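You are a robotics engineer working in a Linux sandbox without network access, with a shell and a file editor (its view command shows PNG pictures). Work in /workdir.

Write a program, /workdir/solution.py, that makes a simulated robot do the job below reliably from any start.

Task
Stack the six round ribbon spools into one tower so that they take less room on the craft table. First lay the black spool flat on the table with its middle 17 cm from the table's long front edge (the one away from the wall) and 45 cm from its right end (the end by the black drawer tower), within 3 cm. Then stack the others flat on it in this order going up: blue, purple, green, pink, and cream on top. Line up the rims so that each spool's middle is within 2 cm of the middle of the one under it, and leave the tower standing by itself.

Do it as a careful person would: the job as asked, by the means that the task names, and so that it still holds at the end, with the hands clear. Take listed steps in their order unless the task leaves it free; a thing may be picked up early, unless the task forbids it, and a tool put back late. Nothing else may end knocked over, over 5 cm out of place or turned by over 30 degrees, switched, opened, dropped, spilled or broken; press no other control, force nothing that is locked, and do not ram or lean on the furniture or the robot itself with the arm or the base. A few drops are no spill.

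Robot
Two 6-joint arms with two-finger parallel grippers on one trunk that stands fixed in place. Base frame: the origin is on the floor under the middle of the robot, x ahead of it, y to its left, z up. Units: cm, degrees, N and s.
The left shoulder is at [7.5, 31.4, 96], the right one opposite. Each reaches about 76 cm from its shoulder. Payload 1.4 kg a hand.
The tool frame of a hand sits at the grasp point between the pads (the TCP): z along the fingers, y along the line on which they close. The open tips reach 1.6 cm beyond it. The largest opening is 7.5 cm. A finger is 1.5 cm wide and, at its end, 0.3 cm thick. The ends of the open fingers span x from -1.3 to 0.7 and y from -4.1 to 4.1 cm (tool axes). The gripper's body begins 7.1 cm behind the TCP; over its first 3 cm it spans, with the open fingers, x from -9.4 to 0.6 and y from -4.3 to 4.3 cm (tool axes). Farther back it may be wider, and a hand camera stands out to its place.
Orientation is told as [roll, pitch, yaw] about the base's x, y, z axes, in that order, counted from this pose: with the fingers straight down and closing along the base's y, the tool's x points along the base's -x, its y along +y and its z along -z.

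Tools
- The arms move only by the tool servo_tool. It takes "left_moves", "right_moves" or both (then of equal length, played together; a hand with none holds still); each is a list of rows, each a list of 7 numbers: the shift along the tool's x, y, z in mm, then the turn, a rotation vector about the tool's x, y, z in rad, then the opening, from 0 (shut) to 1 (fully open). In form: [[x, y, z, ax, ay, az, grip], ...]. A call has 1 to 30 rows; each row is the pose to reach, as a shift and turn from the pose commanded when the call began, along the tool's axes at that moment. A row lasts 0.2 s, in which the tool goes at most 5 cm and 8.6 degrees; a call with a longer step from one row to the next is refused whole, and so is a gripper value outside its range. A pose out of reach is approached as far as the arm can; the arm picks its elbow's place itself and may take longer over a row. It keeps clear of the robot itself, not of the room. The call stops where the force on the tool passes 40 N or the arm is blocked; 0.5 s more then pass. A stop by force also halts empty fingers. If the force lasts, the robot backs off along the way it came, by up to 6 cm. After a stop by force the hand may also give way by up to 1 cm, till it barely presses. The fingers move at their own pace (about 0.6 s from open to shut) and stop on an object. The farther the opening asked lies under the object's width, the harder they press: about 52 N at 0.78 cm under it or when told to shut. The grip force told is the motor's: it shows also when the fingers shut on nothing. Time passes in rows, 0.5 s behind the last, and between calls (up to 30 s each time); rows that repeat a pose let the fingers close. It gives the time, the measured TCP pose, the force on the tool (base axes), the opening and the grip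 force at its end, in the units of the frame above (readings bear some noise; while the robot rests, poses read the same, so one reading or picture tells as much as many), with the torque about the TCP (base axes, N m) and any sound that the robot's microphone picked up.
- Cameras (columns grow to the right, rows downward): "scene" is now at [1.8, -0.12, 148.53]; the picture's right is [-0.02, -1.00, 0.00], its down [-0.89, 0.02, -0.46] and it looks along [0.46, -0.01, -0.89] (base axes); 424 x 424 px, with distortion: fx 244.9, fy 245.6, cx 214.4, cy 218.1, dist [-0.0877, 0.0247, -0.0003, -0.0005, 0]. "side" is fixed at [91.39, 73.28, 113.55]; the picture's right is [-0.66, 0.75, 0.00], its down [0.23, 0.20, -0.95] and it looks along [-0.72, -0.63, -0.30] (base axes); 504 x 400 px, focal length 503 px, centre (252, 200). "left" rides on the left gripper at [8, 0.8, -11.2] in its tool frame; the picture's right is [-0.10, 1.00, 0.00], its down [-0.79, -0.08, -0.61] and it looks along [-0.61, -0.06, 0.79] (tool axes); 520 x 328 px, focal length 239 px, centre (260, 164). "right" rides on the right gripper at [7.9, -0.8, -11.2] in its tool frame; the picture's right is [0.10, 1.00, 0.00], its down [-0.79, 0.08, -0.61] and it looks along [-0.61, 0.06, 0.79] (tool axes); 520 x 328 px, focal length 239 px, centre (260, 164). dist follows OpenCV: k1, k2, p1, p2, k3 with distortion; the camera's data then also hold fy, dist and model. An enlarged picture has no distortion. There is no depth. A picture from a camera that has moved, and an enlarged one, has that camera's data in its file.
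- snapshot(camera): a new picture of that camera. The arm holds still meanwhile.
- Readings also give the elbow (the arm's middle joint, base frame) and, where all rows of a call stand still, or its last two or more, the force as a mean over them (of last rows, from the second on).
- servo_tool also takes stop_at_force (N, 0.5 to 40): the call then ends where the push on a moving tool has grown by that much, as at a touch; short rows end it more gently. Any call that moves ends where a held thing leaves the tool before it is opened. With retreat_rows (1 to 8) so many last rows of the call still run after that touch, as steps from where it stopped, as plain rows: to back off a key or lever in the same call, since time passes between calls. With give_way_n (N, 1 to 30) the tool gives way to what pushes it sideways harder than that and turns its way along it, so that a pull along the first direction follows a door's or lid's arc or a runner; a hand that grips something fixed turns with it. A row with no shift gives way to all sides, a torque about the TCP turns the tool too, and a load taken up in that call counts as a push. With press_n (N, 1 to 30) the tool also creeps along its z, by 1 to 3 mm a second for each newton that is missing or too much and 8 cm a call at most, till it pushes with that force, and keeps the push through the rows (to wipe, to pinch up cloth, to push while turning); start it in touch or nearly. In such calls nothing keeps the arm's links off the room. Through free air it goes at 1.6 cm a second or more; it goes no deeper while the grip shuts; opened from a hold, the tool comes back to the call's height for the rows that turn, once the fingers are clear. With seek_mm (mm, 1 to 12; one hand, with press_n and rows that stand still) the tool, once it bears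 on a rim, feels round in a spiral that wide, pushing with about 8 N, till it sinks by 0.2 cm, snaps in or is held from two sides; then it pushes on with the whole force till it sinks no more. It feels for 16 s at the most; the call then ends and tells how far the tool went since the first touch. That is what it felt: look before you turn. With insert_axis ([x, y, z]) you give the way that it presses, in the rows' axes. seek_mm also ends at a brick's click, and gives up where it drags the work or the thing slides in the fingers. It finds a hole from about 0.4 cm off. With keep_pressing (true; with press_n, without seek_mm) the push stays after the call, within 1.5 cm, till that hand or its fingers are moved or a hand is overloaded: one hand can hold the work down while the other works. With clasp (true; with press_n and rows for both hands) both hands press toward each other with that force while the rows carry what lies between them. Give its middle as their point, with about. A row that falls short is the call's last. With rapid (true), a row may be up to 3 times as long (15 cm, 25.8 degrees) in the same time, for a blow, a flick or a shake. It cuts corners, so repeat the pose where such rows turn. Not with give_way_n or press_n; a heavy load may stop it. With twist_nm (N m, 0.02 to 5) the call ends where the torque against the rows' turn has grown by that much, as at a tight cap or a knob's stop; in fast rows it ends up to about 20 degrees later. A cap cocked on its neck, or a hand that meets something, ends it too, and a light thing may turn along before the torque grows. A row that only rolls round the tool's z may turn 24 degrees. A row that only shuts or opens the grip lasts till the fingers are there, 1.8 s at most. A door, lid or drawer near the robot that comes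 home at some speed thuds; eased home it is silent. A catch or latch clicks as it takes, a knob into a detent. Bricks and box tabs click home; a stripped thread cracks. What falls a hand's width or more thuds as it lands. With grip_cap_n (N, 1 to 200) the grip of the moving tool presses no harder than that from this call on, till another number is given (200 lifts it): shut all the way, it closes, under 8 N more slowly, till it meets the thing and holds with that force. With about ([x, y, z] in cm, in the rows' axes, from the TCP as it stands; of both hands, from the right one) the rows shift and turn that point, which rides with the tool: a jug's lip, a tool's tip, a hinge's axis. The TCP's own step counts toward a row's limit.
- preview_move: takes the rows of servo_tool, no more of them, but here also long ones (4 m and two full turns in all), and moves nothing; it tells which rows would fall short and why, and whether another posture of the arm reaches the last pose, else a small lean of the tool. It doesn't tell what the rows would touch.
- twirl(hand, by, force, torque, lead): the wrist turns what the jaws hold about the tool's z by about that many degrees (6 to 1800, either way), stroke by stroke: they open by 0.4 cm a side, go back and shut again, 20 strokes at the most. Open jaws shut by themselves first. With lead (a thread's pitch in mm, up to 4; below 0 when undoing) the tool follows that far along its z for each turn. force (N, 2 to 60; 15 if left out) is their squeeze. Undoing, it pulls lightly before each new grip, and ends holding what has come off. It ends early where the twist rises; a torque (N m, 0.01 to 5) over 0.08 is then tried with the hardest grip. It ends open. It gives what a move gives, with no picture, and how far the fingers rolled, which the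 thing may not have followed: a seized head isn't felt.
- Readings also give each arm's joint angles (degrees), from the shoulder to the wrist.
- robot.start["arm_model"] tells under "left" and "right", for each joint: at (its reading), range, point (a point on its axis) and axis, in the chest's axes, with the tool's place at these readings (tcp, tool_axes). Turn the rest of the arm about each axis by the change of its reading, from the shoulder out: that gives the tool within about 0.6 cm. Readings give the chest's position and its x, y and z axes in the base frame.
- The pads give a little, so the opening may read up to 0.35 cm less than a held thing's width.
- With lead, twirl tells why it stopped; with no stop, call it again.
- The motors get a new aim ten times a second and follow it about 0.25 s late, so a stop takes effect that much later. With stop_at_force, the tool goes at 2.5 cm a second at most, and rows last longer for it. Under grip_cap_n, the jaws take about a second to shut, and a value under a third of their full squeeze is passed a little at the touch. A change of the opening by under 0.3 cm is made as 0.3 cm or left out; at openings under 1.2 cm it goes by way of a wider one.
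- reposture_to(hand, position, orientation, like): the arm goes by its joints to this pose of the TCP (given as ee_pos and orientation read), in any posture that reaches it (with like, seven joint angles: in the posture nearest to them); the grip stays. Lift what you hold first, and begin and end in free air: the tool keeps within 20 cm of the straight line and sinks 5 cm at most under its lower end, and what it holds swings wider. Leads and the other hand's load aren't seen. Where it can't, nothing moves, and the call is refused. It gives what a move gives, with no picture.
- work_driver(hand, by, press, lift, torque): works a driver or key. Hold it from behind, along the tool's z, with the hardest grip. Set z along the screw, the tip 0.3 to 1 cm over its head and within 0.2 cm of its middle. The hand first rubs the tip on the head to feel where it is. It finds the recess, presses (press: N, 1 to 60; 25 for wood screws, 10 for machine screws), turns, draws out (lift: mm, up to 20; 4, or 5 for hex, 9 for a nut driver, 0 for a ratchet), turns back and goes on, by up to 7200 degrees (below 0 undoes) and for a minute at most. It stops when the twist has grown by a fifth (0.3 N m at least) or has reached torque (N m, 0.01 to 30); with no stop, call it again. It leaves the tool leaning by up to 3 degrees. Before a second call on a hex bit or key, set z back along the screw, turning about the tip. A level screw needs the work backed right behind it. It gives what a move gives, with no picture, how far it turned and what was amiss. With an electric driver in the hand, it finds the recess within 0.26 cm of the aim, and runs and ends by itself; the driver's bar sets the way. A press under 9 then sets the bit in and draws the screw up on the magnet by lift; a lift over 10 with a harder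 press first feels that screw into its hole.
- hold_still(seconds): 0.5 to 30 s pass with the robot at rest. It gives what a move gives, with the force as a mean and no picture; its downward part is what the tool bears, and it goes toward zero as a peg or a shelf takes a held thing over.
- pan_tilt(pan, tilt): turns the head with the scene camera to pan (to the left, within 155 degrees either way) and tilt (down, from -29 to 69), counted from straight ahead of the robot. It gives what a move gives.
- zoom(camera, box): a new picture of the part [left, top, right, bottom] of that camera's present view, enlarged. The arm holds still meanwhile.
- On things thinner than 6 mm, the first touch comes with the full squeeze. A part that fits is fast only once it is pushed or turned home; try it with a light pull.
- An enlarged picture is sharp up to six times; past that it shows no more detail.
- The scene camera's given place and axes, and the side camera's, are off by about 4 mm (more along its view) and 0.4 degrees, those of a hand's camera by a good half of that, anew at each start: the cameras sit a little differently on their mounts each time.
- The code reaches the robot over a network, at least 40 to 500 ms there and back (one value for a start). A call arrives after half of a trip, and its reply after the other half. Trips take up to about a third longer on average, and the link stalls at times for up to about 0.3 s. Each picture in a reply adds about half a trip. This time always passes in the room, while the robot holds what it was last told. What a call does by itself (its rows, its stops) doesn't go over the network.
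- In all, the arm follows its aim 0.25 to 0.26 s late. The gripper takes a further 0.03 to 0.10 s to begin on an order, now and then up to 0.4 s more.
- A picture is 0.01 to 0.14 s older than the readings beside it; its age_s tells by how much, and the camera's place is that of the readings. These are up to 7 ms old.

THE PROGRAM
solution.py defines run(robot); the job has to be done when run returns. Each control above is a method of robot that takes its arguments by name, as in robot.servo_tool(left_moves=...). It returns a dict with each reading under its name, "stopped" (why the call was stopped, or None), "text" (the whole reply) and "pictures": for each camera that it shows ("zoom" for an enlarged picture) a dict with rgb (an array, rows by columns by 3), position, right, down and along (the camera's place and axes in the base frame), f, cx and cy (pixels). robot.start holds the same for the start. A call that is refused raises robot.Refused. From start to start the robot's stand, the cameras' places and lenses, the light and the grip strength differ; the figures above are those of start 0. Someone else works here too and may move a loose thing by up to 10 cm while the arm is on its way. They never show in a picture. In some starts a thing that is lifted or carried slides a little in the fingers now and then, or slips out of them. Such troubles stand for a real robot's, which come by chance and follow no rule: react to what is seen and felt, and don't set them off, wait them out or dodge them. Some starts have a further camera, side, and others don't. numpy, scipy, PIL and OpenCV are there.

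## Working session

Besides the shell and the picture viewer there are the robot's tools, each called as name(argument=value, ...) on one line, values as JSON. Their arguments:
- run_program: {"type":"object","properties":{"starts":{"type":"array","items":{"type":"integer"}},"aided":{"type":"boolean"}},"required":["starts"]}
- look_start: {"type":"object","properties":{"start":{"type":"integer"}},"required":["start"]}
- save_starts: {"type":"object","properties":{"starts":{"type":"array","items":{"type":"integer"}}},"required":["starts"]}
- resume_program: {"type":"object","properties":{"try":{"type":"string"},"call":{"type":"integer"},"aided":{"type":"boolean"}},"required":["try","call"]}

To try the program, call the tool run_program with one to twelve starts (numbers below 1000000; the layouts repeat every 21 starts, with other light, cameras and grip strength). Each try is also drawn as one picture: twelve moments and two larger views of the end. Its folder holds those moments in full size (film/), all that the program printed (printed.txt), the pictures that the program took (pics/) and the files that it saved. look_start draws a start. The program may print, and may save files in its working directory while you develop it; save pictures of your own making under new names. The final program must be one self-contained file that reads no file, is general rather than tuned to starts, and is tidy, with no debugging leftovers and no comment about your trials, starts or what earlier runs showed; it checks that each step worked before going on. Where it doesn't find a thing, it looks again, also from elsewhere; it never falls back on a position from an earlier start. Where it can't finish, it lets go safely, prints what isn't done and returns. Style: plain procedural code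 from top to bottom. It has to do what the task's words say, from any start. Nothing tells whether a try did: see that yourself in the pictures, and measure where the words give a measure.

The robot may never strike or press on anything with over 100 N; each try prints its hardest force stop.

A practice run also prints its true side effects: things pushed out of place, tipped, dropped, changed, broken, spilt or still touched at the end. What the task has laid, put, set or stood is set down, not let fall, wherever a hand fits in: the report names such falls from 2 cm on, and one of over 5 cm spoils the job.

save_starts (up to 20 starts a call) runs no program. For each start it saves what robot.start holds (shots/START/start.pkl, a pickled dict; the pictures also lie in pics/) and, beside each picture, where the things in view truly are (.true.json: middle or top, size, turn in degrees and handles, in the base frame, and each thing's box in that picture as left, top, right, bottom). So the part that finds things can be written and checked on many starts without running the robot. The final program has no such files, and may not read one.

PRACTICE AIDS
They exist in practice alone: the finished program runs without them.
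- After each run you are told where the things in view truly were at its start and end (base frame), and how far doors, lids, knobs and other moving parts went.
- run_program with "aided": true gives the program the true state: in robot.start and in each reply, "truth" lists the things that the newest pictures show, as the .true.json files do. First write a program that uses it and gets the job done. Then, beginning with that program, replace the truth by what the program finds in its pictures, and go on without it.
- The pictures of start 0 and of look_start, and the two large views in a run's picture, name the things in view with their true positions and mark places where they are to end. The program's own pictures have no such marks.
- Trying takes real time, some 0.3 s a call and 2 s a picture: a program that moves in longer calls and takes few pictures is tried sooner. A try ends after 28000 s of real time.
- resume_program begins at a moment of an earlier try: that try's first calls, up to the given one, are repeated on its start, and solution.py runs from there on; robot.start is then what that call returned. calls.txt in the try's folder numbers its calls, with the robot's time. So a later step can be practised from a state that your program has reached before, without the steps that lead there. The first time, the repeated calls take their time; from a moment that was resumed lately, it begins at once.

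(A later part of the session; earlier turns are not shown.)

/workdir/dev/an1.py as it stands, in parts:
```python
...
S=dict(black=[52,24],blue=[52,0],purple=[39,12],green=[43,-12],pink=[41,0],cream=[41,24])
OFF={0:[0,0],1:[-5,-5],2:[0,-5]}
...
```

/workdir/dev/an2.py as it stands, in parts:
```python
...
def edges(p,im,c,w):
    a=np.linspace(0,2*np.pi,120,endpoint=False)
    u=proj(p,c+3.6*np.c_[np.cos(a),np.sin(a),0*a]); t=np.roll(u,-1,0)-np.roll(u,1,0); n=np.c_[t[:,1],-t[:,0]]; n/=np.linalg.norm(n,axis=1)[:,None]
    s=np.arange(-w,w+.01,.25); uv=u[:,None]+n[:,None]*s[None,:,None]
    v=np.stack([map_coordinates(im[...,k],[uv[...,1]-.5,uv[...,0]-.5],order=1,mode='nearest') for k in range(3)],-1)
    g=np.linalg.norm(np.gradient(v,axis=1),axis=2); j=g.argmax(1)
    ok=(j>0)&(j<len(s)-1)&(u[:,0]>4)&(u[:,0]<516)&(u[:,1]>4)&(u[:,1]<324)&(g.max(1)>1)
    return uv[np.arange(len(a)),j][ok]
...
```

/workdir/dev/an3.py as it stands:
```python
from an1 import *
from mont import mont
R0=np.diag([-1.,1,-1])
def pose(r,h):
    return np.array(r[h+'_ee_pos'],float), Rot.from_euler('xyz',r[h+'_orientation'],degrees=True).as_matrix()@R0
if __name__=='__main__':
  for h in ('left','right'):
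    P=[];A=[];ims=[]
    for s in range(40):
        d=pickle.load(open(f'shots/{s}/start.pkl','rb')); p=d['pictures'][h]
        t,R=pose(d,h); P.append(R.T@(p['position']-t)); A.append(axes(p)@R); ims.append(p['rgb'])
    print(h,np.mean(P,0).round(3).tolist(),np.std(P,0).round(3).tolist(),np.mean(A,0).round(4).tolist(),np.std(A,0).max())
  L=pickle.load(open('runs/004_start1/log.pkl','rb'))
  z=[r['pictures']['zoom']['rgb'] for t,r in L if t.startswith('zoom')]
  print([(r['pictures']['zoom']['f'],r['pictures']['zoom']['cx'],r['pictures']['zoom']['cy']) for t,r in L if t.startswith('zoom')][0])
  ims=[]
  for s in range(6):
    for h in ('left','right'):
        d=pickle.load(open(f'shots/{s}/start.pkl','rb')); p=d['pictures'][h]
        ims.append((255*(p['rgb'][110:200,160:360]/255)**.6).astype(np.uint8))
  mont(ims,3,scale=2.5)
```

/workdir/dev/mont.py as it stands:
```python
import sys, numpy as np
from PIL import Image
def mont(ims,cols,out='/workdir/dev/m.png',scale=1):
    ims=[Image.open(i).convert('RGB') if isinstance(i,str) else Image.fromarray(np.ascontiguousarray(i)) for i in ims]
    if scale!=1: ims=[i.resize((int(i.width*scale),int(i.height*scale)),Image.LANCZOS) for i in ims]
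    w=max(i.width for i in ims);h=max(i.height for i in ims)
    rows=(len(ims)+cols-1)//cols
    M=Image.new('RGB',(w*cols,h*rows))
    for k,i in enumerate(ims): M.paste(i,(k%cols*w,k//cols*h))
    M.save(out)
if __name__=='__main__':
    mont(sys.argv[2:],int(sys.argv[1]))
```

View /workdir/dev/m.png

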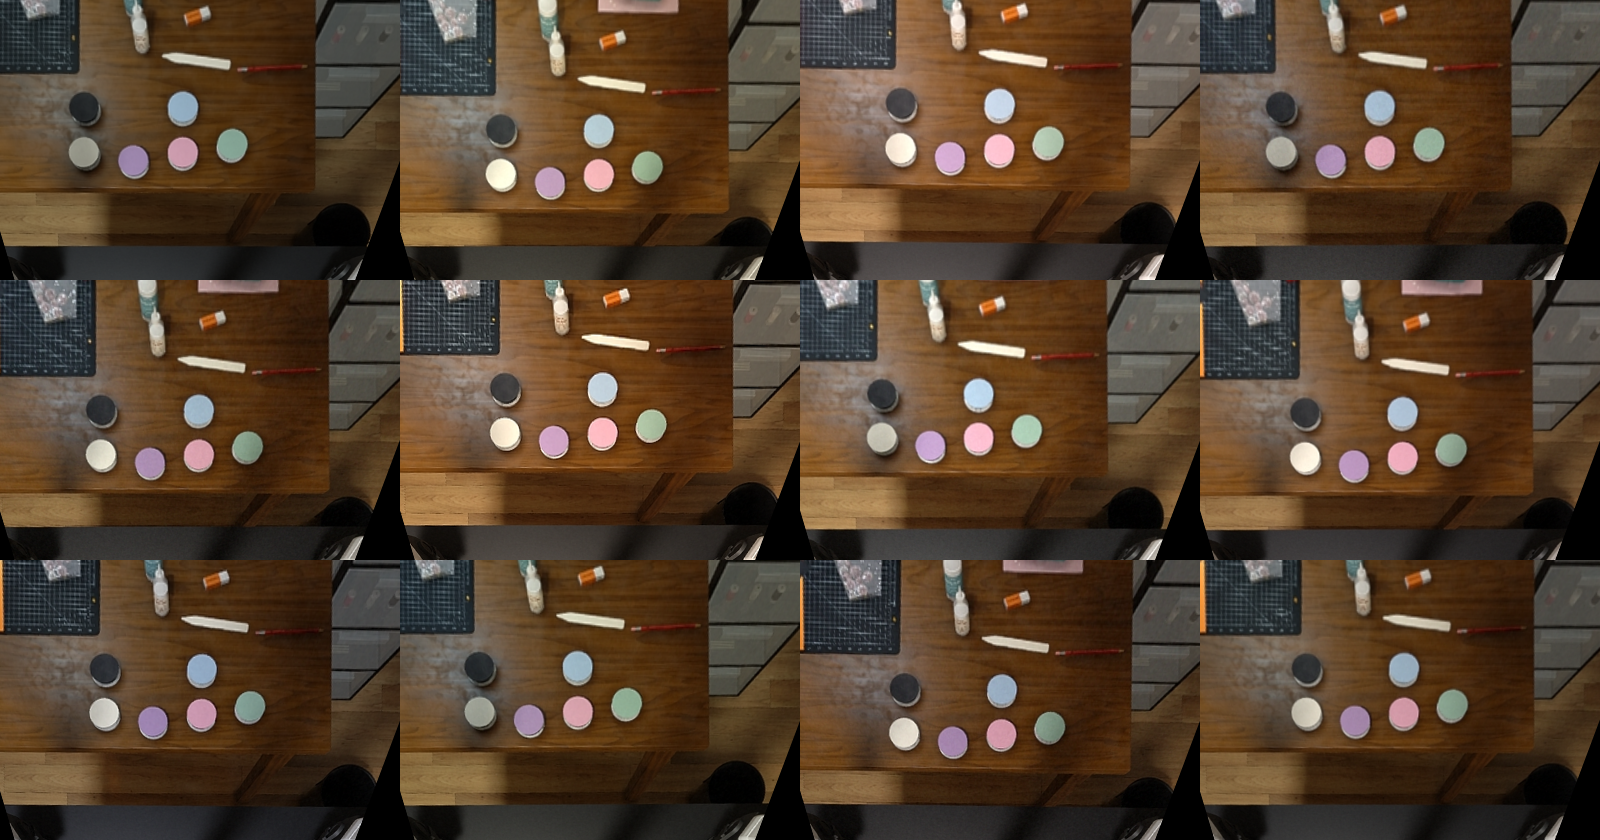

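```bash
cd /workdir; mkdir -p src; cat > src/a_vision.py <<'E'
"""Stack six ribbon spools into one tower on the craft table.

The head camera finds the table's corner and the spools and checks the tower after every step.
A spool is barely narrower than the open jaws, so the hand camera guides each grasp: the fingers
go down behind the spool's middle and slide forward around it. Lengths are in cm, in the base frame.
"""
import cv2
import numpy as np
from scipy.optimize import linear_sum_assignment
from scipy.spatial.transform import Rotation

ORDER = ["black", "blue", "purple", "green", "pink", "cream"]
FROM_FRONT, FROM_END = 17.0, 45.0
RADIUS, THICK = 3.6, 1.8
UP = np.array([0.0, 0.0, 1.0])

# A face's brightness, redness and blueness, in the measures of make_view.
FACES = {"black": (4.1, -0.02, 0.03), "blue": (5.2, -0.17, 0.14), "purple": (5.1, 0.25, 0.31),
         "green": (5.1, -0.2, -0.2), "pink": (5.25, 0.37, 0.13), "cream": (5.35, 0.03, -0.16)}
FACE_WEIGHTS = np.array([0.3, 1.0, 1.0])

# One finger's outline as the hand camera sees it, in the tool frame, y counted from the pad.
FINGER_EDGES = [np.array([[0.5, 0.36, 1.4], [0.5, 0.595, 0.16], [0.5, 0.825, -1.09], [0.5, 1.285, -2.21]]),
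                np.array([[0.1, 0.0, 1.33], [-0.49, 0.0, 1.27], [-1.54, 0.0, 0.1], [-2.31, 0.0, -0.99]]),
                np.array([[0.5, 0.08, 1.58], [0.5, 0.26, 1.58]])]
FINGER_SHAPE = np.array([[0.5, 0.0, 1.65], [0.5, 0.35, 1.65], [0.5, 0.85, -1.1], [0.5, 2.5, -5.3],
                         [0.5, 2.5, -7.1], [-3.0, 2.5, -7.1], [-6.0, 0.0, -6.3], [-1.5, 0.0, 0.1], [-0.5, 0.0, 1.3]])
PALM_SHAPE = np.array([[0.5, -4.5, -6.4], [0.5, 4.5, -6.4], [-3.0, 4.5, -9.5], [-3.0, -4.5, -9.5]])


# ---------------------------------------------------------------- geometry and pictures

def norm(v):
    return np.linalg.norm(v, axis=-1)


def unit(v):
    return v / norm(v)[..., None]


def turn(rotvec):
    return Rotation.from_rotvec(rotvec).as_matrix()


def swing(a, b):
    """The shortest rotation vector that takes the direction a to b."""
    axis = np.cross(a, b)
    return axis / max(norm(axis), 1e-9) * np.arctan2(norm(axis), a @ b)


def lean(normal):
    return np.degrees(norm(swing(normal, UP)))


def ring(normal, count):
    """Unit vectors all round a plane."""
    angles = np.arange(count) * 2 * np.pi / count
    return np.c_[np.cos(angles), np.sin(angles), np.zeros(count)] @ turn(swing(UP, normal)).T


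def make_view(picture):
    """A picture as log brightness, redness and blueness, with its camera."""
    log = np.log(cv2.GaussianBlur(picture["rgb"].astype(np.float32), (0, 0), 0.8) + 20)
    colour = np.dstack([log.mean(2), 1.3 * (log[..., 0] - log[..., 1]), 1.3 * (log[..., 2] - log[..., 1])])
    return {"colour": colour, "free": np.ones(colour.shape[:2], np.float32), "f": picture["f"],
            "middle": np.array([picture["cx"], picture["cy"]]), "at": np.array(picture["position"], float),
            "axes": np.array([picture["right"], picture["down"], picture["along"]], float)}


def project(view, points):
    local = (points - view["at"]) @ view["axes"].T
    return local[..., :2] / np.maximum(local[..., 2:], 0.5) * view["f"] + view["middle"]


def sample(image, pixels):
    """Image values at any array of pixel places; zero outside the picture."""
    flat = (pixels.reshape(-1, 2) - 0.5).astype(np.float32)
    grid = np.resize(flat, (len(flat) // 1024 + 1, 1024, 2))
    values = cv2.remap(image, grid, None, cv2.INTER_LINEAR, borderMode=cv2.BORDER_CONSTANT)
    return values.reshape(-1, *image.shape[2:])[:len(flat)].reshape(*pixels.shape[:-1], *image.shape[2:])


def across(pixels):
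    """Unit normals of a line of pixels."""
    return unit(np.gradient(pixels, axis=0)[:, ::-1] * [1, -1] + 1e-9)


def find_edges(view, pixels, normals, reach):
    """For each outline point: the offset of the nearby edge along its normal, and a weight for it."""
    steps = np.linspace(-reach - 1, reach + 1, int(4 * reach) + 5)
    places = pixels[:, None] + normals[:, None] * steps[:, None]
    values = sample(view["colour"], places)
    change = norm(values[:, 4:] - values[:, :-4])
    best = (change * (1 - 0.5 * (steps[2:-2] / reach) ** 2)).argmax(1).clip(1, change.shape[1] - 2)
    before, peak, after = (change[np.arange(len(best)), best + k] for k in (-1, 0, 1))
    finer = np.clip(0.5 * (after - before) / np.maximum(2 * peak - before - after, 1e-6), -1, 1)
    offsets = steps[best + 2] + finer * (steps[1] - steps[0])
    visible = sample(view["free"], places).min(1) > 0.99
    return offsets, np.clip((peak - 0.03) / 0.08, 0, 1) * visible, visible


def fit_outline(view, outline, spread, reaches):
    """Fits the parameters of outline(q) -> (pixels, normals, used) to the picture's edges.

    The parameters are expected within spread of zero. Gives them, the share of the visible outline
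    that lies on edges, and the share of the outline that is visible."""
    q = np.zeros(len(spread))
    for reach in reaches:
        pixels, normals, used = outline(q)
        offsets, weights, visible = find_edges(view, pixels, normals, reach)
        slopes = np.array([((outline(q + step)[0] - pixels) * normals).sum(1) for step in np.diag(spread) * 0.01]).T * 100
        step = np.zeros(len(q))
        for scale in reach * np.array([1.0, 0.6, 0.4, 0.3, 0.25, 0.25]):
            trust = weights * used / (1 + ((offsets - slopes @ step) / scale) ** 2) ** 2 / (reach + 1) ** 2
            step = np.linalg.solve(slopes.T * trust @ slopes + np.eye(len(q)), slopes.T * trust @ offsets - q / spread)
        q = q + step * spread
    seen = visible & used
    on_edge = (weights * (abs(offsets - slopes @ step) < 0.6 * reach))[seen].sum()
    return q, on_edge / max(seen.sum(), 1), seen.sum() / max(used.sum(), 1)


# ---------------------------------------------------------------- finding spools

def face_error(colour, name):
    return norm((colour - FACES[name]) * FACE_WEIGHTS)


def disc_scores(view, middles, normal, names):
    """How much the picture looks like the face of one of the named spools at each of these places."""
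    spokes = ring(normal, 20)
    pixels = project(view, middles[:, None, None] + np.array([1.6, 3.15, 4.05])[:, None, None] * spokes)
    core, inside, outside = np.moveaxis(sample(view["colour"], pixels), 1, 0)
    free = sample(view["free"], pixels) > 0.99
    face = (core * free[:, 0, :, None]).sum(1) / np.maximum(free[:, 0].sum(1), 1)[:, None]
    rim = np.minimum(norm(outside - inside) / 0.35, 1) - np.minimum(norm((inside - face[:, None]) * FACE_WEIGHTS) / 0.25, 1)
    seen = free[:, 1] & free[:, 2]
    error = np.min([face_error(face, name) for name in names], axis=0)
    return (rim * seen).sum(1) / np.maximum(seen.sum(1), 12) - 2 * np.maximum(error - 0.2, 0)


def fit_spool(view, middle, normal, play=(1.0, 1.0, 1.0), tip=8.0):
    """Fits both flanges of a spool to the picture. Its place is the middle of its upper face."""
    plane = ring(normal, 4)[:2]

    def placed(q):
        return middle + q[:3], turn(q[3:] @ plane) @ normal

    def outline(q):
        top, axis = placed(q)
        spokes = RADIUS * ring(axis, 72)
        upper, lower = top + spokes, top - THICK * axis + spokes
        rays = lower - view["at"]
        through_top = lower - rays * (THICK / np.maximum(-rays @ axis, 1e-3))[:, None]
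        shown = (norm(through_top - top) > RADIUS + 0.25) & (spokes @ (view["at"] - top) > 0)
        upper, lower = project(view, upper), project(view, lower)
        return np.vstack([upper, lower]), np.vstack([across(upper), across(lower)]), np.r_[np.ones(72, bool), shown]

    pixels_per_cm = view["f"] / norm(middle - view["at"])
    reaches = [max(cm * pixels_per_cm, 1.5) for cm in (0.5, 0.4, 0.3, 0.2, 0.12, 0.07, 0.07)]
    q, quality, seen = fit_outline(view, outline, np.r_[play, np.radians([tip, tip])], reaches)
    top, axis = placed(q)
    pixels = project(view, top + np.array([0.9, 1.9, 2.9])[:, None, None] * ring(axis, 16))
    colours = sample(view["colour"], pixels)[sample(view["free"], pixels) > 0.99]
    if len(colours) < 8:
        return {"top": top, "normal": axis, "colour": np.zeros(3), "quality": 0.0}
    colour = np.median(colours, axis=0)
    even = np.mean(norm((colours - colour) * FACE_WEIGHTS) < 0.15)
    return {"top": top, "normal": axis, "colour": colour, "quality": quality * even * min(seen / 0.4, 1)}


def grid(middle, half, step):
    axes = [np.arange(-(h // s), h // s + 1) * s for h, s in zip(half, step)]
    return middle + np.stack(np.meshgrid(*axes), -1).reshape(-1, 3)


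def best_places(places, scores, count, apart):
    """The best scoring places that lie some way from each other."""
    found = []
    while len(found) < count and scores.max() > 0.15:
        found.append(places[scores.argmax()])
        scores = np.where(norm(places - found[-1]) < apart, -1, scores)
    return found


def find_spool(view, name, middle, normal=UP, half=(2.5, 2.5, 1.6), tip=8.0):
    """The named spool near a place, or None."""
    places = grid(middle, half, (0.3, 0.3, 0.5))
    fits = [fit_spool(view, place, normal, tip=tip)
            for place in best_places(places, disc_scores(view, places, normal, [name]), 3, 0.9)]
    fits = [fit for fit in fits if fit["quality"] > 0.5 and face_error(fit["colour"], name) < 0.33]
    return max(fits, key=lambda fit: fit["quality"], default=None)


# ---------------------------------------------------------------- the fingers in the hand camera

def finger_outline(view, width):
    """Both fingers' outlines in a view whose camera is given in the tool frame."""
    lines = []
    for side in (1, -1):
        for edge in FINGER_EDGES:
            along = np.linspace(0, len(edge) - 1, 6 * len(edge) - 9)
            points = np.array([np.interp(along, np.arange(len(edge)), column) for column in edge.T]).T
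            lines.append(project(view, (points + [0, width / 2, 0]) * [1, side, 1]))
    return np.vstack(lines), np.vstack([across(line) for line in lines]), np.ones(sum(map(len, lines)), bool)


def fit_mount(view, width):
    """How far the hand camera truly sits from its given place, from the outline of the open fingers."""
    pixels, normals, _ = finger_outline(view, width)
    cm_per_pixel = norm(view["at"]) / view["f"]
    shifts = grid(np.zeros(3), (1.0, 1.0, 0), (0.06, 0.06, 1))
    moved = pixels + shifts[:, None, :2] / cm_per_pixel
    gap = normals * 0.1 / cm_per_pixel
    contrast = norm(sample(view["colour"], moved + gap) - sample(view["colour"], moved - gap))
    rough = -shifts[np.minimum(contrast, 0.4).mean(1).argmax()] @ view["axes"]
    q, quality, _ = fit_outline(view, lambda q: finger_outline({**view, "at": view["at"] + rough + q}, width),
                                np.full(3, 0.5), [max(cm / cm_per_pixel, 1.5) for cm in (0.25, 0.18, 0.12, 0.08, 0.08)])
    return rough + q, quality


def mask_fingers(view, width):
    """Marks what the gripper hides, in a view whose camera is given in the tool frame."""
    for shape in [(FINGER_SHAPE + [0, width / 2, 0]) * [1, side, 1] for side in (1, -1)] + [PALM_SHAPE]:
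        corners = project(view, shape).round().astype(np.int32)
        cv2.fillPoly(view["free"], [corners], 0)
        cv2.polylines(view["free"], [corners], True, 0, int(view["f"] / 80))
E
cat > dev/t1.py <<'E'
import sys,pickle,time; sys.path.insert(0,'src')
from a_vision import *
from an3 import pose,S,OFF,mont
np.set_printoptions(precision=2, suppress=True, linewidth=200)
def draw(view,rgb,fits):
    im=(255*(rgb/255)**.7).astype(np.uint8).copy(); im[view['free']<.5]//=2; im[view['free']<.5,2]+=60
    for f in fits:
        for dz,c in ((0,(0,255,0)),(THICK,(255,0,0))):
            for x,y in project(view,f['top']-dz*f['normal']+RADIUS*ring(f['normal'],60)):
                if 0<=x<im.shape[1] and 0<=y<im.shape[0]: im[int(y),int(x)]=c
    return im
if __name__=='__main__':
  ims=[]
  for s in (0,1,2):
    L=pickle.load(open(f'runs/004_start{s}/log.pkl','rb'))
    for t,r in L:
        if t.startswith('go'): go=r
        if t.startswith(('snap','zoom')) and (s==2 or t.startswith('zoom')):
            p=list(r['pictures'].values())[0]; v=make_view(p); tcp,R=pose(go,'left'); t0=time.time()
            vt={**v,'at':R.T@(v['at']-tcp),'axes':v['axes']@R}
            sh,q=fit_mount(vt,7.49); vt['at']=vt['at']+sh; mask_fingers(vt,7.49); v['at']=tcp+R@vt['at']
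            n=t.split()[1]; c=np.array([*(np.array(S[n])+OFF[s]),76.8])
            f=find_spool(v,n,c); Y=Rotation.from_euler('z',-go['left_orientation'][2],degrees=True).as_matrix()
            if f is None: print(s,t,None); continue
            print(s,t.ljust(14),'mount',sh,'%.2f'%q,Y@(c-f['top']),np.degrees(Y@swing(f['normal'],UP))[:2],f['colour'],'%.2f %.2fs'%(f['quality'],time.time()-t0))
            if t.startswith('zoom') and n in('black','cream') or t=='snap pink 4': ims.append(draw(v,p['rgb'],[f]))
  mont(ims[1:],3)
E
python3 dev/t1.py
```

```text
0 zoom black 4   mount [-0.47  0.2   0.16] 0.96 [-0.1   0.21 -0.24] [-1.63  0.21] [ 3.92 -0.05  0.01] 0.97 0.07s
0 zoom blue 4    mount [-0.46  0.24  0.15] 0.96 [-0.16  0.36 -0.75] [-0.81  1.1 ] [ 5.23 -0.18  0.11] 0.99 0.06s
0 zoom purple 4  mount [-0.44  0.21  0.13] 0.98 [-0.12  0.09 -0.49] [-1.31  0.72] [5.1  0.21 0.27] 0.99 0.06s
0 zoom green 4   mount [-0.45  0.2   0.15] 0.98 [-0.31  0.67 -1.01] [-0.33  1.22] [ 5.14 -0.23 -0.15] 0.80 0.06s
0 zoom pink 4    mount [-0.47  0.21  0.09] 0.91 [-0.22  0.27 -0.77] [-0.76  0.91] [5.31 0.35 0.1 ] 0.94 0.06s
0 zoom cream 4   mount [-0.41  0.21  0.15] 0.95 [ 0.03 -0.08 -0.32] [-1.65  0.22] [ 5.18  0.02 -0.13] 0.95 0.06s
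1 zoom black 4   mount [ 0.23 -0.12  0.07] 1.00 [-0.19  0.31 -0.32] [0.92 1.16] [ 4.04 -0.04  0.01] 0.93 0.06s
1 zoom blue 4    mount [ 0.29 -0.12  0.01] 0.98 [-0.3   0.65 -0.69] [1.33 1.92] [ 5.15 -0.14  0.05] 0.95 0.06s
1 zoom purple 4  mount [ 0.26 -0.15 -0.01] 0.98 [-0.29  0.63 -0.49] [1.2  1.52] [5.12 0.23 0.21] 0.97 0.06s
1 zoom green 4   mount [ 0.27 -0.17 -0.  ] 0.98 [-0.45  0.91 -0.99] [1.44 1.94] [ 4.93 -0.18 -0.24] 0.87 0.06s
1 zoom pink 4    mount [ 0.29 -0.16  0.02] 0.98 [-0.39  0.69 -0.68] [1.38 1.87] [5.14 0.36 0.03] 0.90 0.06s
1 zoom cream 4   mount [ 0.23 -0.13  0.05] 0.97 [-0.15  0.38 -0.14] [1.24 0.9 ] [ 5.28  0.04 -0.15] 0.97 0.06s
2 snap black 12  mount [ 0.13  0.04 -0.25] 0.94 [0.34 0.24 0.55] [-0.65 -2.27] [4.24 0.01 0.02] 0.92 0.07s
2 snap black 4   mount [ 0.15 -0.02 -0.27] 0.98 [-0.   -0.09  0.4 ] [-0.43 -2.29] [4.19 0.   0.03] 0.98 0.05s
2 zoom black 4   mount [ 0.15 -0.02 -0.35] 1.00 [ 0.   -0.11  0.34] [-0.44 -2.12] [4.29 0.   0.02] 0.93 0.06s
2 snap blue 12   mount [ 0.13  0.03 -0.25] 0.94 [ 0.7  -0.3  -0.03] [-1.33 -1.41] [ 5.52 -0.12  0.07] 0.96 0.05s
2 snap blue 4    mount [ 0.12  0.   -0.28] 0.92 [ 0.12 -0.54  0.08] [-0.53 -1.22] [ 5.39 -0.12  0.08] 0.95 0.05s
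2 zoom blue 4    mount [ 0.14  0.01 -0.37] 0.96 [ 0.05 -0.54  0.13] [-0.65 -1.46] [ 5.44 -0.12  0.07] 0.93 0.06s
2 snap purple 12 mount [ 0.57  0.04 -0.05] 0.80 [ 1.12  0.03 -0.03] [ 0.7 -1.9] [5.41 0.23 0.22] 0.96 0.05s
2 snap purple 4  mount [ 0.1  -0.02 -0.21] 0.82 [ 0.17 -0.38 -0.03] [ 0.53 -1.97] [5.36 0.23 0.22] 0.98 0.05s
2 zoom purple 4  mount [ 0.12 -0.01 -0.38] 0.98 [ 0.08 -0.41  0.02] [ 0.71 -1.85] [5.35 0.22 0.22] 0.98 0.06s
2 snap green 12  mount [ 0.07  0.02 -0.24] 0.77 [ 0.67 -0.5  -0.06] [-0.87 -1.59] [ 5.29 -0.16 -0.17] 0.98 0.05s
2 snap green 4   mount [ 0.12 -0.01 -0.24] 0.86 [ 0.02 -0.7   0.22] [-0.88 -0.3 ] [ 5.31 -0.17 -0.17] 0.93 0.05s
2 zoom green 4   mount [ 0.14  0.   -0.39] 0.96 [ 0.03 -0.71  0.18] [-0.93 -0.37] [ 5.29 -0.17 -0.17] 0.94 0.06s
2 snap pink 12   mount [ 0.34 -0.01 -0.13] 0.83 [ 0.74 -0.26 -0.07] [ 0.08 -1.74] [5.4  0.33 0.06] 0.97 0.05s
2 snap pink 4    mount [ 0.07  0.   -0.23] 0.77 [ 0.07 -0.65  0.11] [-0.04 -1.5 ] [5.37 0.35 0.06] 0.99 0.05s
2 zoom pink 4    mount [ 0.11  0.   -0.35] 0.87 [ 0.05 -0.65  0.13] [-0.02 -1.69] [5.5  0.26 0.06] 0.92 0.06s
2 snap cream 12  mount [ 0.13  0.03 -0.31] 0.94 [ 0.69  0.42 -0.29] [ 0.59 -1.83] [ 5.55  0.04 -0.12] 0.90 0.05s
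2 snap cream 4   mount [ 0.13  0.02 -0.3 ] 0.97 [ 0.14 -0.05 -0.16] [ 1.34 -2.27] [ 5.47  0.04 -0.12] 0.97 0.06s
2 zoom cream 4   mount [ 0.12  0.03 -0.35] 0.98 [ 0.06 -0.06 -0.06] [ 1.47 -2.4 ] [ 5.53  0.03 -0.11] 0.98 0.06s
```

View /workdir/dev/m.png

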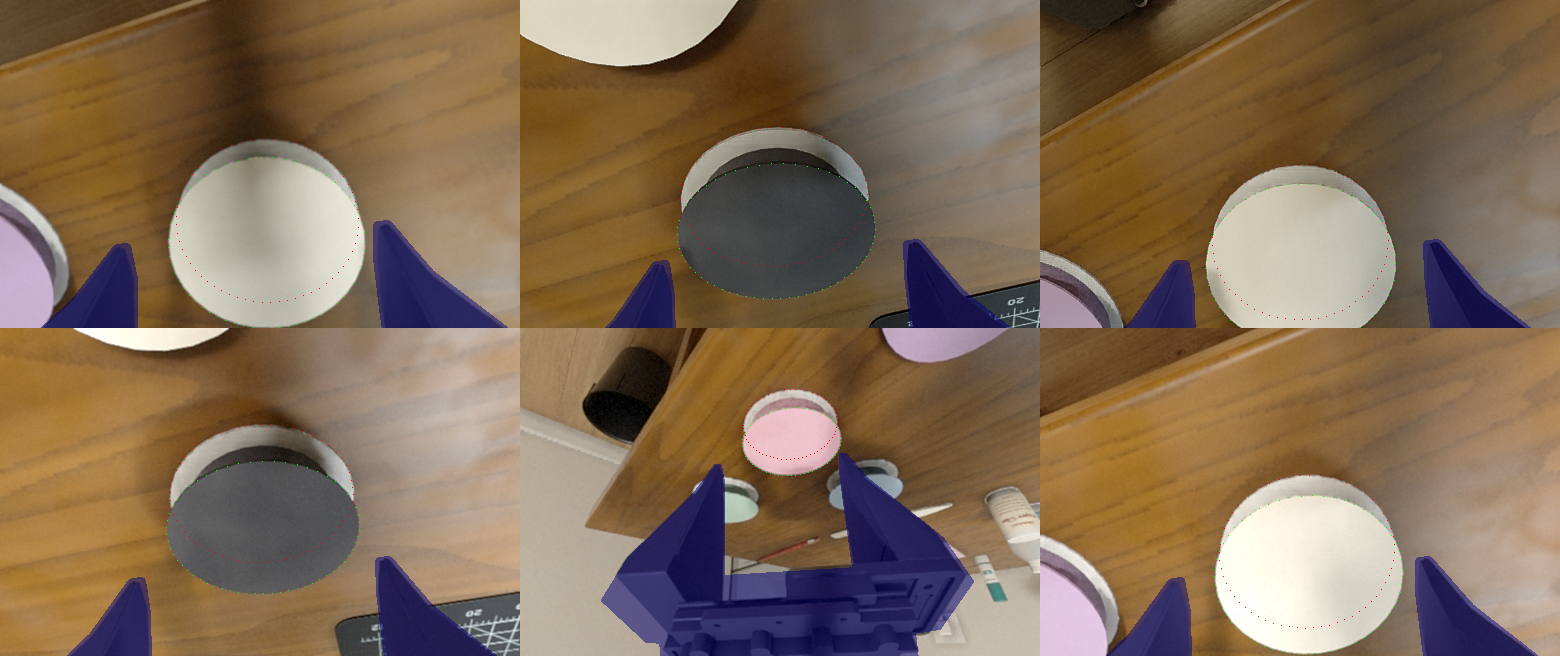

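```bash
cd /workdir; cat > src/b_survey.py <<'E'


# ---------------------------------------------------------------- the table in the head camera

def find_all_spools(view, table):
    """Every spool whose face shows, by name."""
    fits = []
    for height in table + THICK * np.array([1.0, 3.0, 5.0]):
        places = grid(np.array([47.0, 0.0, height]), (27, 48, 0), (0.35, 0.35, 1))
        colours = sample(view["colour"], project(view, places))
        places = places[np.min([face_error(colours, name) for name in ORDER], axis=0) < 0.3]
        if len(places):
            scores = disc_scores(view, places, UP, ORDER)
            fits += [fit_spool(view, place, UP, (3, 3, 3)) for place in best_places(places, scores, 9, 2.5)]
    found = []
    for fit in sorted(fits, key=lambda fit: -fit["quality"]):
        apart = [norm(unit(fit["top"] - view["at"]) - unit(other["top"] - view["at"])) > 0.03 for other in found]
        if fit["quality"] > 0.6 and all(apart):
            found.append(fit)
    errors = np.array([[face_error(fit["colour"], name) + 0.3 * (1 - fit["quality"]) for name in ORDER] for fit in found])
    pairs = zip(*linear_sum_assignment(np.minimum(errors, 0.4).reshape(-1, len(ORDER))))
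    return {ORDER[j]: found[i] for i, j in pairs if errors[i, j] < 0.4}


def edge_strength(view, starts, along, outward, length):
    """The colour step across straight lines that begin at these points, averaged piece by piece."""
    line = starts[:, None] + np.linspace(1, length, 60)[:, None] * along
    sides = []
    for sign in (1, -1):
        pixels = project(view, line + sign * np.array([0.3, 0.55, 0.8])[:, None, None, None] * outward)
        sides.append((sample(view["colour"], pixels).mean(0), sample(view["free"], pixels).min(0) > 0.99))
    step = (sides[0][0] - sides[1][0]) * (sides[0][1] & sides[1][1])[..., None]
    return np.minimum(norm(step.reshape(len(starts), 10, 6, 3).mean(2)), 0.2).mean(1) / 0.2


def find_goal(view, table, spools):
    """Where the tower is to stand, from the table's front edge and right end; None if they don't show."""
    tops = np.array([[*spool["top"][:2], table] for spool in spools.values()])
    middle = tops.mean(0)
    candidates = []
    for angle in np.radians(np.arange(-20, 20.1, 0.5)):
        inward, leftward, _ = turn(angle * UP).T
        depths = np.arange(((tops - middle) @ inward).min() - 2, 21 - middle[0], -0.2)
        widths = np.arange(((tops - middle) @ leftward).min() - 2, -65, -0.2)
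        if len(depths) == 0 or len(widths) == 0:
            continue
        front = edge_strength(view, middle + depths[:, None] * inward - 25 * leftward, leftward, -inward, 55)
        on_front = middle + depths[front.argmax()] * inward
        end = edge_strength(view, on_front + widths[:, None] * leftward, inward, -leftward, 45)
        corner = on_front + widths[end.argmax()] * leftward
        candidates.append((front.max(), end.max(), corner + FROM_FRONT * inward + FROM_END * leftward))
    front, end, goal = max(candidates, key=lambda c: c[0] + c[1], default=(0, 0, None))
    print(front, end)
    return goal if min(front, end) > 0.5 else None
E
cat > dev/t2.py <<'E'
import sys,pickle,time
exec(open('src/a_vision.py').read()+open('src/b_survey.py').read())
from an3 import pose,S,mont
np.set_printoptions(precision=2, suppress=True, linewidth=200)
OFFS=[[0,0],[-5,-5],[0,-5]]
cols={n:[] for n in ORDER}
for s in range(12):
    L=dict(pickle.load(open(f'runs/005_start{s}/log.pkl','rb'))); v=make_view(L['zs']['pictures']['zoom']); t0=time.time()
    sp=find_all_spools(v,75); t1=time.time(); off=np.array(OFFS[s%3])
    e=np.array([f['top']-[*(S[n]+off),76.8] for n,f in sp.items()])
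    table=np.median([f['top'][2] for f in sp.values()])-THICK
    g=find_goal(v,table,sp)
    for n,f in sp.items(): cols[n].append(f['colour'])
    print(s,len(sp),'mean',e.mean(0),'z',e[:,2],'q %.2f'%min(f['quality'] for f in sp.values()),'lean %.1f'%max(lean(f['normal']) for f in sp.values()),'goal',g[:2]-off-[50,12],'%.1f %.1f'%(t1-t0,time.time()-t1))
for n in ORDER: print(n,np.mean(cols[n],0),np.min(cols[n],0),np.max(cols[n],0))
E
python3 dev/t2.py
```

```text
1.0 1.0
0 6 mean [-1.12 -0.55  2.2 ] z [ 0.92  3.81  1.88  3.    3.81 -0.22] q 0.81 lean 1.0 goal [-1.39  0.51] 0.6 0.5
1.0 1.0
1 6 mean [-1.33  0.56  2.21] z [-0.29  1.15  3.42  3.14  3.08  2.77] q 0.75 lean 1.4 goal [-1.31  2.6 ] 0.6 0.5
1.0 1.0
2 6 mean [-0.57  0.5   2.56] z [0.13 1.06 3.83 3.14 3.73 3.5 ] q 0.80 lean 1.1 goal [-0.8   2.47] 0.6 0.5
1.0 1.0
3 6 mean [-1.31  0.21  2.7 ] z [ 0.79  6.09  1.82  3.78 -0.23  3.97] q 0.78 lean 2.4 goal [-1.28  1.48] 0.6 0.5
1.0 1.0
4 6 mean [-1.2   0.57  1.7 ] z [-0.43  1.08  3.27  2.99  1.73  1.57] q 0.77 lean 1.3 goal [-1.34  1.74] 0.6 0.5
1.0 1.0
5 6 mean [-1.09 -0.42  2.02] z [-0.47  2.24  2.95  2.44  2.63  2.3 ] q 0.82 lean 2.8 goal [-1.09  1.18] 0.5 0.5
1.0 1.0
6 6 mean [-2.09  0.4   1.5 ] z [ 0.05  1.06 -0.9   3.02  2.73  3.02] q 0.74 lean 2.0 goal [-2.01  2.04] 0.6 0.5
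1.0 1.0
7 6 mean [-2.18 -0.41  2.54] z [-0.48  2.48  3.66  3.09  3.07  3.42] q 0.75 lean 1.6 goal [-3.05  2.02] 0.5 0.5
0.9940306 1.0
8 6 mean [-1.15 -0.16  1.68] z [-0.4   0.51  2.86  2.36  2.24  2.49] q 0.84 lean 2.3 goal [-2.06  2.04] 0.6 0.5
1.0 1.0
9 6 mean [-0.83  0.63  1.98] z [ 0.55  3.26  2.88  2.54  3.12 -0.44] q 0.80 lean 1.6 goal [-1.18  2.09] 0.6 0.5
1.0 1.0
10 6 mean [-1.03 -0.22  1.83] z [-0.47  2.18  2.87  1.2   2.51  2.67] q 0.76 lean 1.9 goal [-1.04  1.67] 0.6 0.5
1.0 1.0
11 6 mean [-1.22 -0.65  2.15] z [ 0.72 -0.44  3.52  3.07  3.34  2.69] q 0.82 lean 1.3 goal [-1.41  1.27] 0.5 0.5
black [ 4.26 -0.03  0.04] [ 4.05 -0.09 -0.01] [4.51 0.05 0.09]
blue [ 5.33 -0.14  0.1 ] [ 5.24 -0.2   0.04] [ 5.47 -0.08  0.16]
purple [5.25 0.23 0.26] [5.15 0.18 0.18] [5.39 0.28 0.33]
green [ 5.16 -0.19 -0.16] [ 5.02 -0.25 -0.24] [ 5.33 -0.12 -0.08]
pink [5.35 0.35 0.09] [5.26 0.31 0.01] [5.47 0.39 0.17]
cream [ 5.39  0.03 -0.1 ] [ 5.1  -0.03 -0.14] [ 5.57  0.08 -0.05]
```

```bash
cd /workdir; python3 - <<'E'
import re
s=open('src/a_vision.py').read()
s=s.replace('''    log = np.log(cv2.GaussianBlur(picture["rgb"].astype(np.float32), (0, 0), 0.8) + 20)
''','''    rgb = cv2.GaussianBlur(picture["rgb"].astype(np.float32), (0, 0), 0.8) + 20
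    log = np.log(rgb)
''').replace('''return {"colour": colour, "free"''','''return {"rgb": rgb, "colour": colour, "free"''')
s=s.replace('''    values = sample(view["colour"], places)
    change = norm(values[:, 4:] - values[:, :-4])
''','''    values = sample(view["rgb"], places)
    change = (values[:, 4:] - values[:, :-4]) / (values.mean(1, keepdims=True) + 1)
    change = np.hypot(change.mean(2), 1.3 * norm(change[..., ::2] - change[..., 1:2]))
''')
open('src/a_vision.py','w').write(s)
s=open('src/b_survey.py').read()
s=s.replace("np.minimum(norm(step.reshape(len(starts), 10, 6, 3).mean(2)), 0.2).mean(1) / 0.2","np.tanh(norm(step.reshape(len(starts), 10, 6, 3).mean(2)) / 0.3).mean(1)")
open('src/b_survey.py','w').write(s)
E
python3 dev/t2.py | grep -v '^[01]\.' ; cat > dev/t3.py <<'E'
import sys,pickle,time
exec(open('src/a_vision.py').read()+open('src/b_survey.py').read())
from scipy.signal import find_peaks
np.set_printoptions(precision=2, suppress=True, linewidth=200)
OFFS=[[0,0],[-5,-5],[0,-5]]
for s in range(12):
    L=dict(pickle.load(open(f'runs/005_start{s}/log.pkl','rb'))); v=make_view(L['zs']['pictures']['zoom']); o=OFFS[s%3]
    xs=np.arange(45,15,-.2); f=edge_strength(v,np.c_[xs+o[0],0*xs-17+o[1],0*xs+75],np.array([0,1,0]),np.array([-1,0,0]),55)
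    ys=np.arange(-15,-65,-.2); e=edge_strength(v,np.c_[0*ys+33+o[0],ys+o[1],0*ys+75],np.array([1,0,0]),np.array([0,-1,0]),45)
    pk=lambda x,y:[(round(x[i],1).item(),round(y[i].item(),2)) for i in sorted(find_peaks(y,distance=10)[0],key=lambda i:-y[i])[:3]]
    print(s,pk(xs,f),pk(ys,e))
E
python3 dev/t3.py;  python3 dev/t1.py | grep zoom | cut -c1-110
```

```text
0 6 mean [-0.69 -0.6   1.45] z [ 2.36  2.59  0.55  2.17  1.03 -0.  ] q 0.79 lean 2.2 goal [-1.83  0.1 ] 0.7 0.5
1 6 mean [-0.4   0.49  0.34] z [-0.17  0.41  0.41  0.48  0.44  0.46] q 0.87 lean 0.6 goal [-0.58  1.14] 0.6 0.5
2 6 mean [-0.08  0.45  1.73] z [0.61 2.55 2.27 0.34 2.32 2.28] q 0.88 lean 2.7 goal [-0.07  1.73] 0.6 0.5
3 6 mean [-0.36  0.22  1.14] z [ 0.94  2.3   0.77  0.45  2.44 -0.05] q 0.79 lean 2.2 goal [-0.2   0.67] 0.6 0.5
4 6 mean [-0.46  0.49  0.27] z [-0.27  0.31  0.35  0.49  0.43  0.28] q 0.88 lean 0.7 goal [-1.44  1.01] 0.7 0.5
5 6 mean [ 0.06 -0.45 -0.05] z [-0.08  0.07  0.08  0.01 -0.11 -0.28] q 0.86 lean 1.0 goal [-0.13 -0.1 ] 0.6 0.5
6 6 mean [-1.13  0.4  -0.22] z [ 0.02 -0.45  0.05 -0.17  0.01 -0.78] q 0.83 lean 1.6 goal [-1.07  1.36] 0.7 0.5
7 6 mean [-1.12 -0.45  0.33] z [-0.39  0.22  0.64  0.4   0.48  0.63] q 0.86 lean 0.6 goal [-1.7   0.17] 0.6 0.5
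8 6 mean [-0.26 -0.24  0.11] z [-0.13 -0.21  1.67 -0.23 -0.22 -0.22] q 0.87 lean 3.2 goal [-0.05  0.16] 0.6 0.5
9 6 mean [0.01 0.65 0.51] z [ 0.46  1.98  0.14  0.26  0.42 -0.18] q 0.78 lean 2.8 goal [0.1  1.12] 0.6 0.5
10 6 mean [-0.07 -0.23 -0.11] z [-0.36 -0.08 -0.04 -0.13  0.01 -0.08] q 0.86 lean 0.9 goal [-0.78  0.23] 0.6 0.5
11 6 mean [-0.34 -0.74  0.53] z [-0.3   0.07  2.45  0.34  0.15  0.49] q 0.88 lean 3.2 goal [-0.05 -0.21] 0.6 0.6
black [ 4.26 -0.03  0.04] [ 4.05 -0.09 -0.01] [4.51 0.05 0.09]
blue [ 5.33 -0.14  0.1 ] [ 5.24 -0.2   0.04] [ 5.47 -0.08  0.16]
purple [5.25 0.23 0.26] [5.15 0.18 0.19] [5.39 0.28 0.33]
green [ 5.16 -0.19 -0.16] [ 5.02 -0.24 -0.25] [ 5.33 -0.13 -0.07]
pink [5.35 0.35 0.09] [5.26 0.31 0.02] [5.47 0.39 0.17]
cream [ 5.39  0.03 -0.1 ] [ 5.1  -0.03 -0.14] [ 5.57  0.08 -0.05]
0 [(18.6, 0.98), (31.8, 0.84), (21.8, 0.53)] [(-33.6, 0.96), (-16.4, 0.37), (-30.4, 0.2)]
1 [(23.6, 0.98), (31.8, 0.74), (38.6, 0.52)] [(-32.0, 0.95), (-15.2, 0.38), (-28.8, 0.21)]
2 [(19.4, 0.97), (33.4, 0.79), (22.4, 0.57)] [(-32.4, 0.97), (-15.2, 0.36), (-29.4, 0.2)]
3 [(18.8, 0.97), (33.0, 0.86), (39.2, 0.52)] [(-32.8, 0.95), (-15.4, 0.4), (-58.6, 0.23)]
4 [(23.6, 0.97), (31.8, 0.8), (38.6, 0.51)] [(-32.2, 0.94), (-15.2, 0.37), (-28.8, 0.23)]
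5 [(18.8, 0.98), (33.0, 0.83), (21.8, 0.57)] [(-33.0, 0.97), (-16.2, 0.39), (-47.6, 0.2)]
6 [(18.0, 0.98), (31.8, 0.85), (20.8, 0.54)] [(-31.8, 0.96), (-15.2, 0.4), (-57.8, 0.32)]
7 [(22.8, 0.97), (31.4, 0.8), (37.0, 0.52)] [(-33.0, 0.95), (-16.4, 0.37), (-29.8, 0.19)]
8 [(18.6, 0.97), (31.8, 0.76), (21.8, 0.56)] [(-32.6, 0.97), (-15.8, 0.37), (-36.8, 0.2)]
9 [(19.0, 0.97), (33.2, 0.87), (22.0, 0.52)] [(-32.0, 0.96), (-59.8, 0.24), (-48.0, 0.21)]
10 [(23.8, 0.96), (32.0, 0.75), (39.0, 0.51)] [(-32.6, 0.94), (-16.2, 0.37), (-29.8, 0.23)]
11 [(19.0, 0.97), (33.0, 0.8), (21.6, 0.55)] [(-33.4, 0.96), (-16.4, 0.37), (-37.4, 0.19)]
0 zoom black 4   mount [-0.47  0.2   0.13] 0.96 [-0.12  0.21 -0.25] [-1.5   0.39] [ 3.92 -0.05  0.02] 0.93 0.0
0 zoom blue 4    mount [-0.46  0.23  0.12] 0.96 [-0.24  0.37 -0.69] [-0.71  0.96] [ 5.23 -0.18  0.11] 0.99 0.0
0 zoom purple 4  mount [-0.44  0.2   0.11] 0.98 [-0.21  0.1  -0.38] [-1.33  0.84] [5.1  0.21 0.27] 0.98 0.07s
0 zoom green 4   mount [-0.45  0.19  0.12] 0.95 [-0.4   0.69 -0.96] [-0.28  1.2 ] [ 5.14 -0.23 -0.15] 0.86 0.0
0 zoom pink 4    mount [-0.5   0.2   0.08] 0.89 [-0.34  0.29 -0.69] [-0.79  0.98] [5.31 0.35 0.1 ] 0.94 0.07s
0 zoom cream 4   mount [-0.42  0.2   0.11] 0.88 [-0.03 -0.08 -0.26] [-1.71  0.45] [ 5.17  0.02 -0.13] 0.98 0.0
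1 zoom black 4   mount [ 0.23 -0.12  0.04] 0.98 [-0.22  0.3  -0.32] [0.9  1.28] [ 4.04 -0.04  0.01] 0.89 0.07s
1 zoom blue 4    mount [ 0.28 -0.12  0.01] 0.98 [-0.37  0.65 -0.63] [1.31 1.89] [ 5.15 -0.14  0.05] 0.98 0.07s
1 zoom purple 4  mount [ 0.25 -0.15 -0.01] 0.96 [-0.37  0.63 -0.39] [1.37 1.6 ] [5.12 0.23 0.21] 0.96 0.07s
1 zoom green 4   mount [ 0.27 -0.17 -0.02] 0.94 [-0.49  0.91 -0.97] [1.39 1.9 ] [ 4.93 -0.18 -0.24] 0.88 0.07s
1 zoom pink 4    mount [ 0.28 -0.17  0.02] 0.98 [-0.46  0.7  -0.63] [1.38 1.8 ] [5.14 0.36 0.03] 0.92 0.07s
1 zoom cream 4   mount [ 0.23 -0.13  0.03] 0.97 [-0.18  0.38 -0.11] [1.18 1.19] [ 5.28  0.04 -0.15] 0.97 0.07s
2 zoom black 4   mount [ 0.14 -0.02 -0.38] 0.96 [-0.03 -0.12  0.33] [-0.42 -1.86] [4.29 0.   0.02] 0.90 0.07s
2 zoom blue 4    mount [ 0.13  0.01 -0.4 ] 1.00 [-0.02 -0.55  0.2 ] [-0.54 -1.59] [ 5.44 -0.12  0.07] 0.98 0.0
2 zoom purple 4  mount [ 0.12 -0.   -0.42] 0.98 [ 0.   -0.41  0.12] [ 0.63 -1.69] [5.35 0.22 0.22] 0.98 0.07s
2 zoom green 4   mount [ 0.13  0.01 -0.41] 0.98 [ 0.02 -0.74  0.14] [-0.74 -1.5 ] [ 5.29 -0.16 -0.16] 0.97 0.0
2 zoom pink 4    mount [ 0.11 -0.   -0.38] 0.93 [-0.03 -0.66  0.2 ] [ 0.03 -1.7 ] [5.5  0.26 0.06] 0.94 0.06s
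2 zoom cream 4   mount [ 0.13  0.02 -0.39] 1.00 [ 0.   -0.06  0.02] [ 1.36 -2.08] [ 5.53  0.03 -0.11] 0.99 0.0
```

```bash
cd /workdir; cat > dev/t4.py <<'E'
import sys,pickle,time
exec(open('src/a_vision.py').read()+open('src/b_survey.py').read())
from mont import mont
OFFS=[[0,0],[-5,-5],[0,-5]]; ims=[]
for s in range(12):
    L=dict(pickle.load(open(f'runs/005_start{s}/log.pkl','rb'))); v=make_view(L['zs']['pictures']['zoom']); o=OFFS[s%3]
    sp=find_all_spools(v,75); f=sp['black']; t=v['at']+(f['top']-v['at'])*(76.8-v['at'][2])/(f['top'][2]-v['at'][2]); o=t[:2]-[52,24]
    x,y=np.meshgrid(np.arange(37,29,-.1),np.arange(35,-40,-.1),indexing='ij')
    im=sample(v['rgb'],project(v,np.dstack([x+o[0],y+o[1],0*x+75])))-20
    im=(255*(im.clip(0,255)/255)**.7).astype(np.uint8); im[40,::25]=(0,255,0); im[::8,680]=(0,255,0); im[-1]=255; ims.append(im)
mont(ims,2)
E
python3 dev/t4.py
```

```text
(no output)
```

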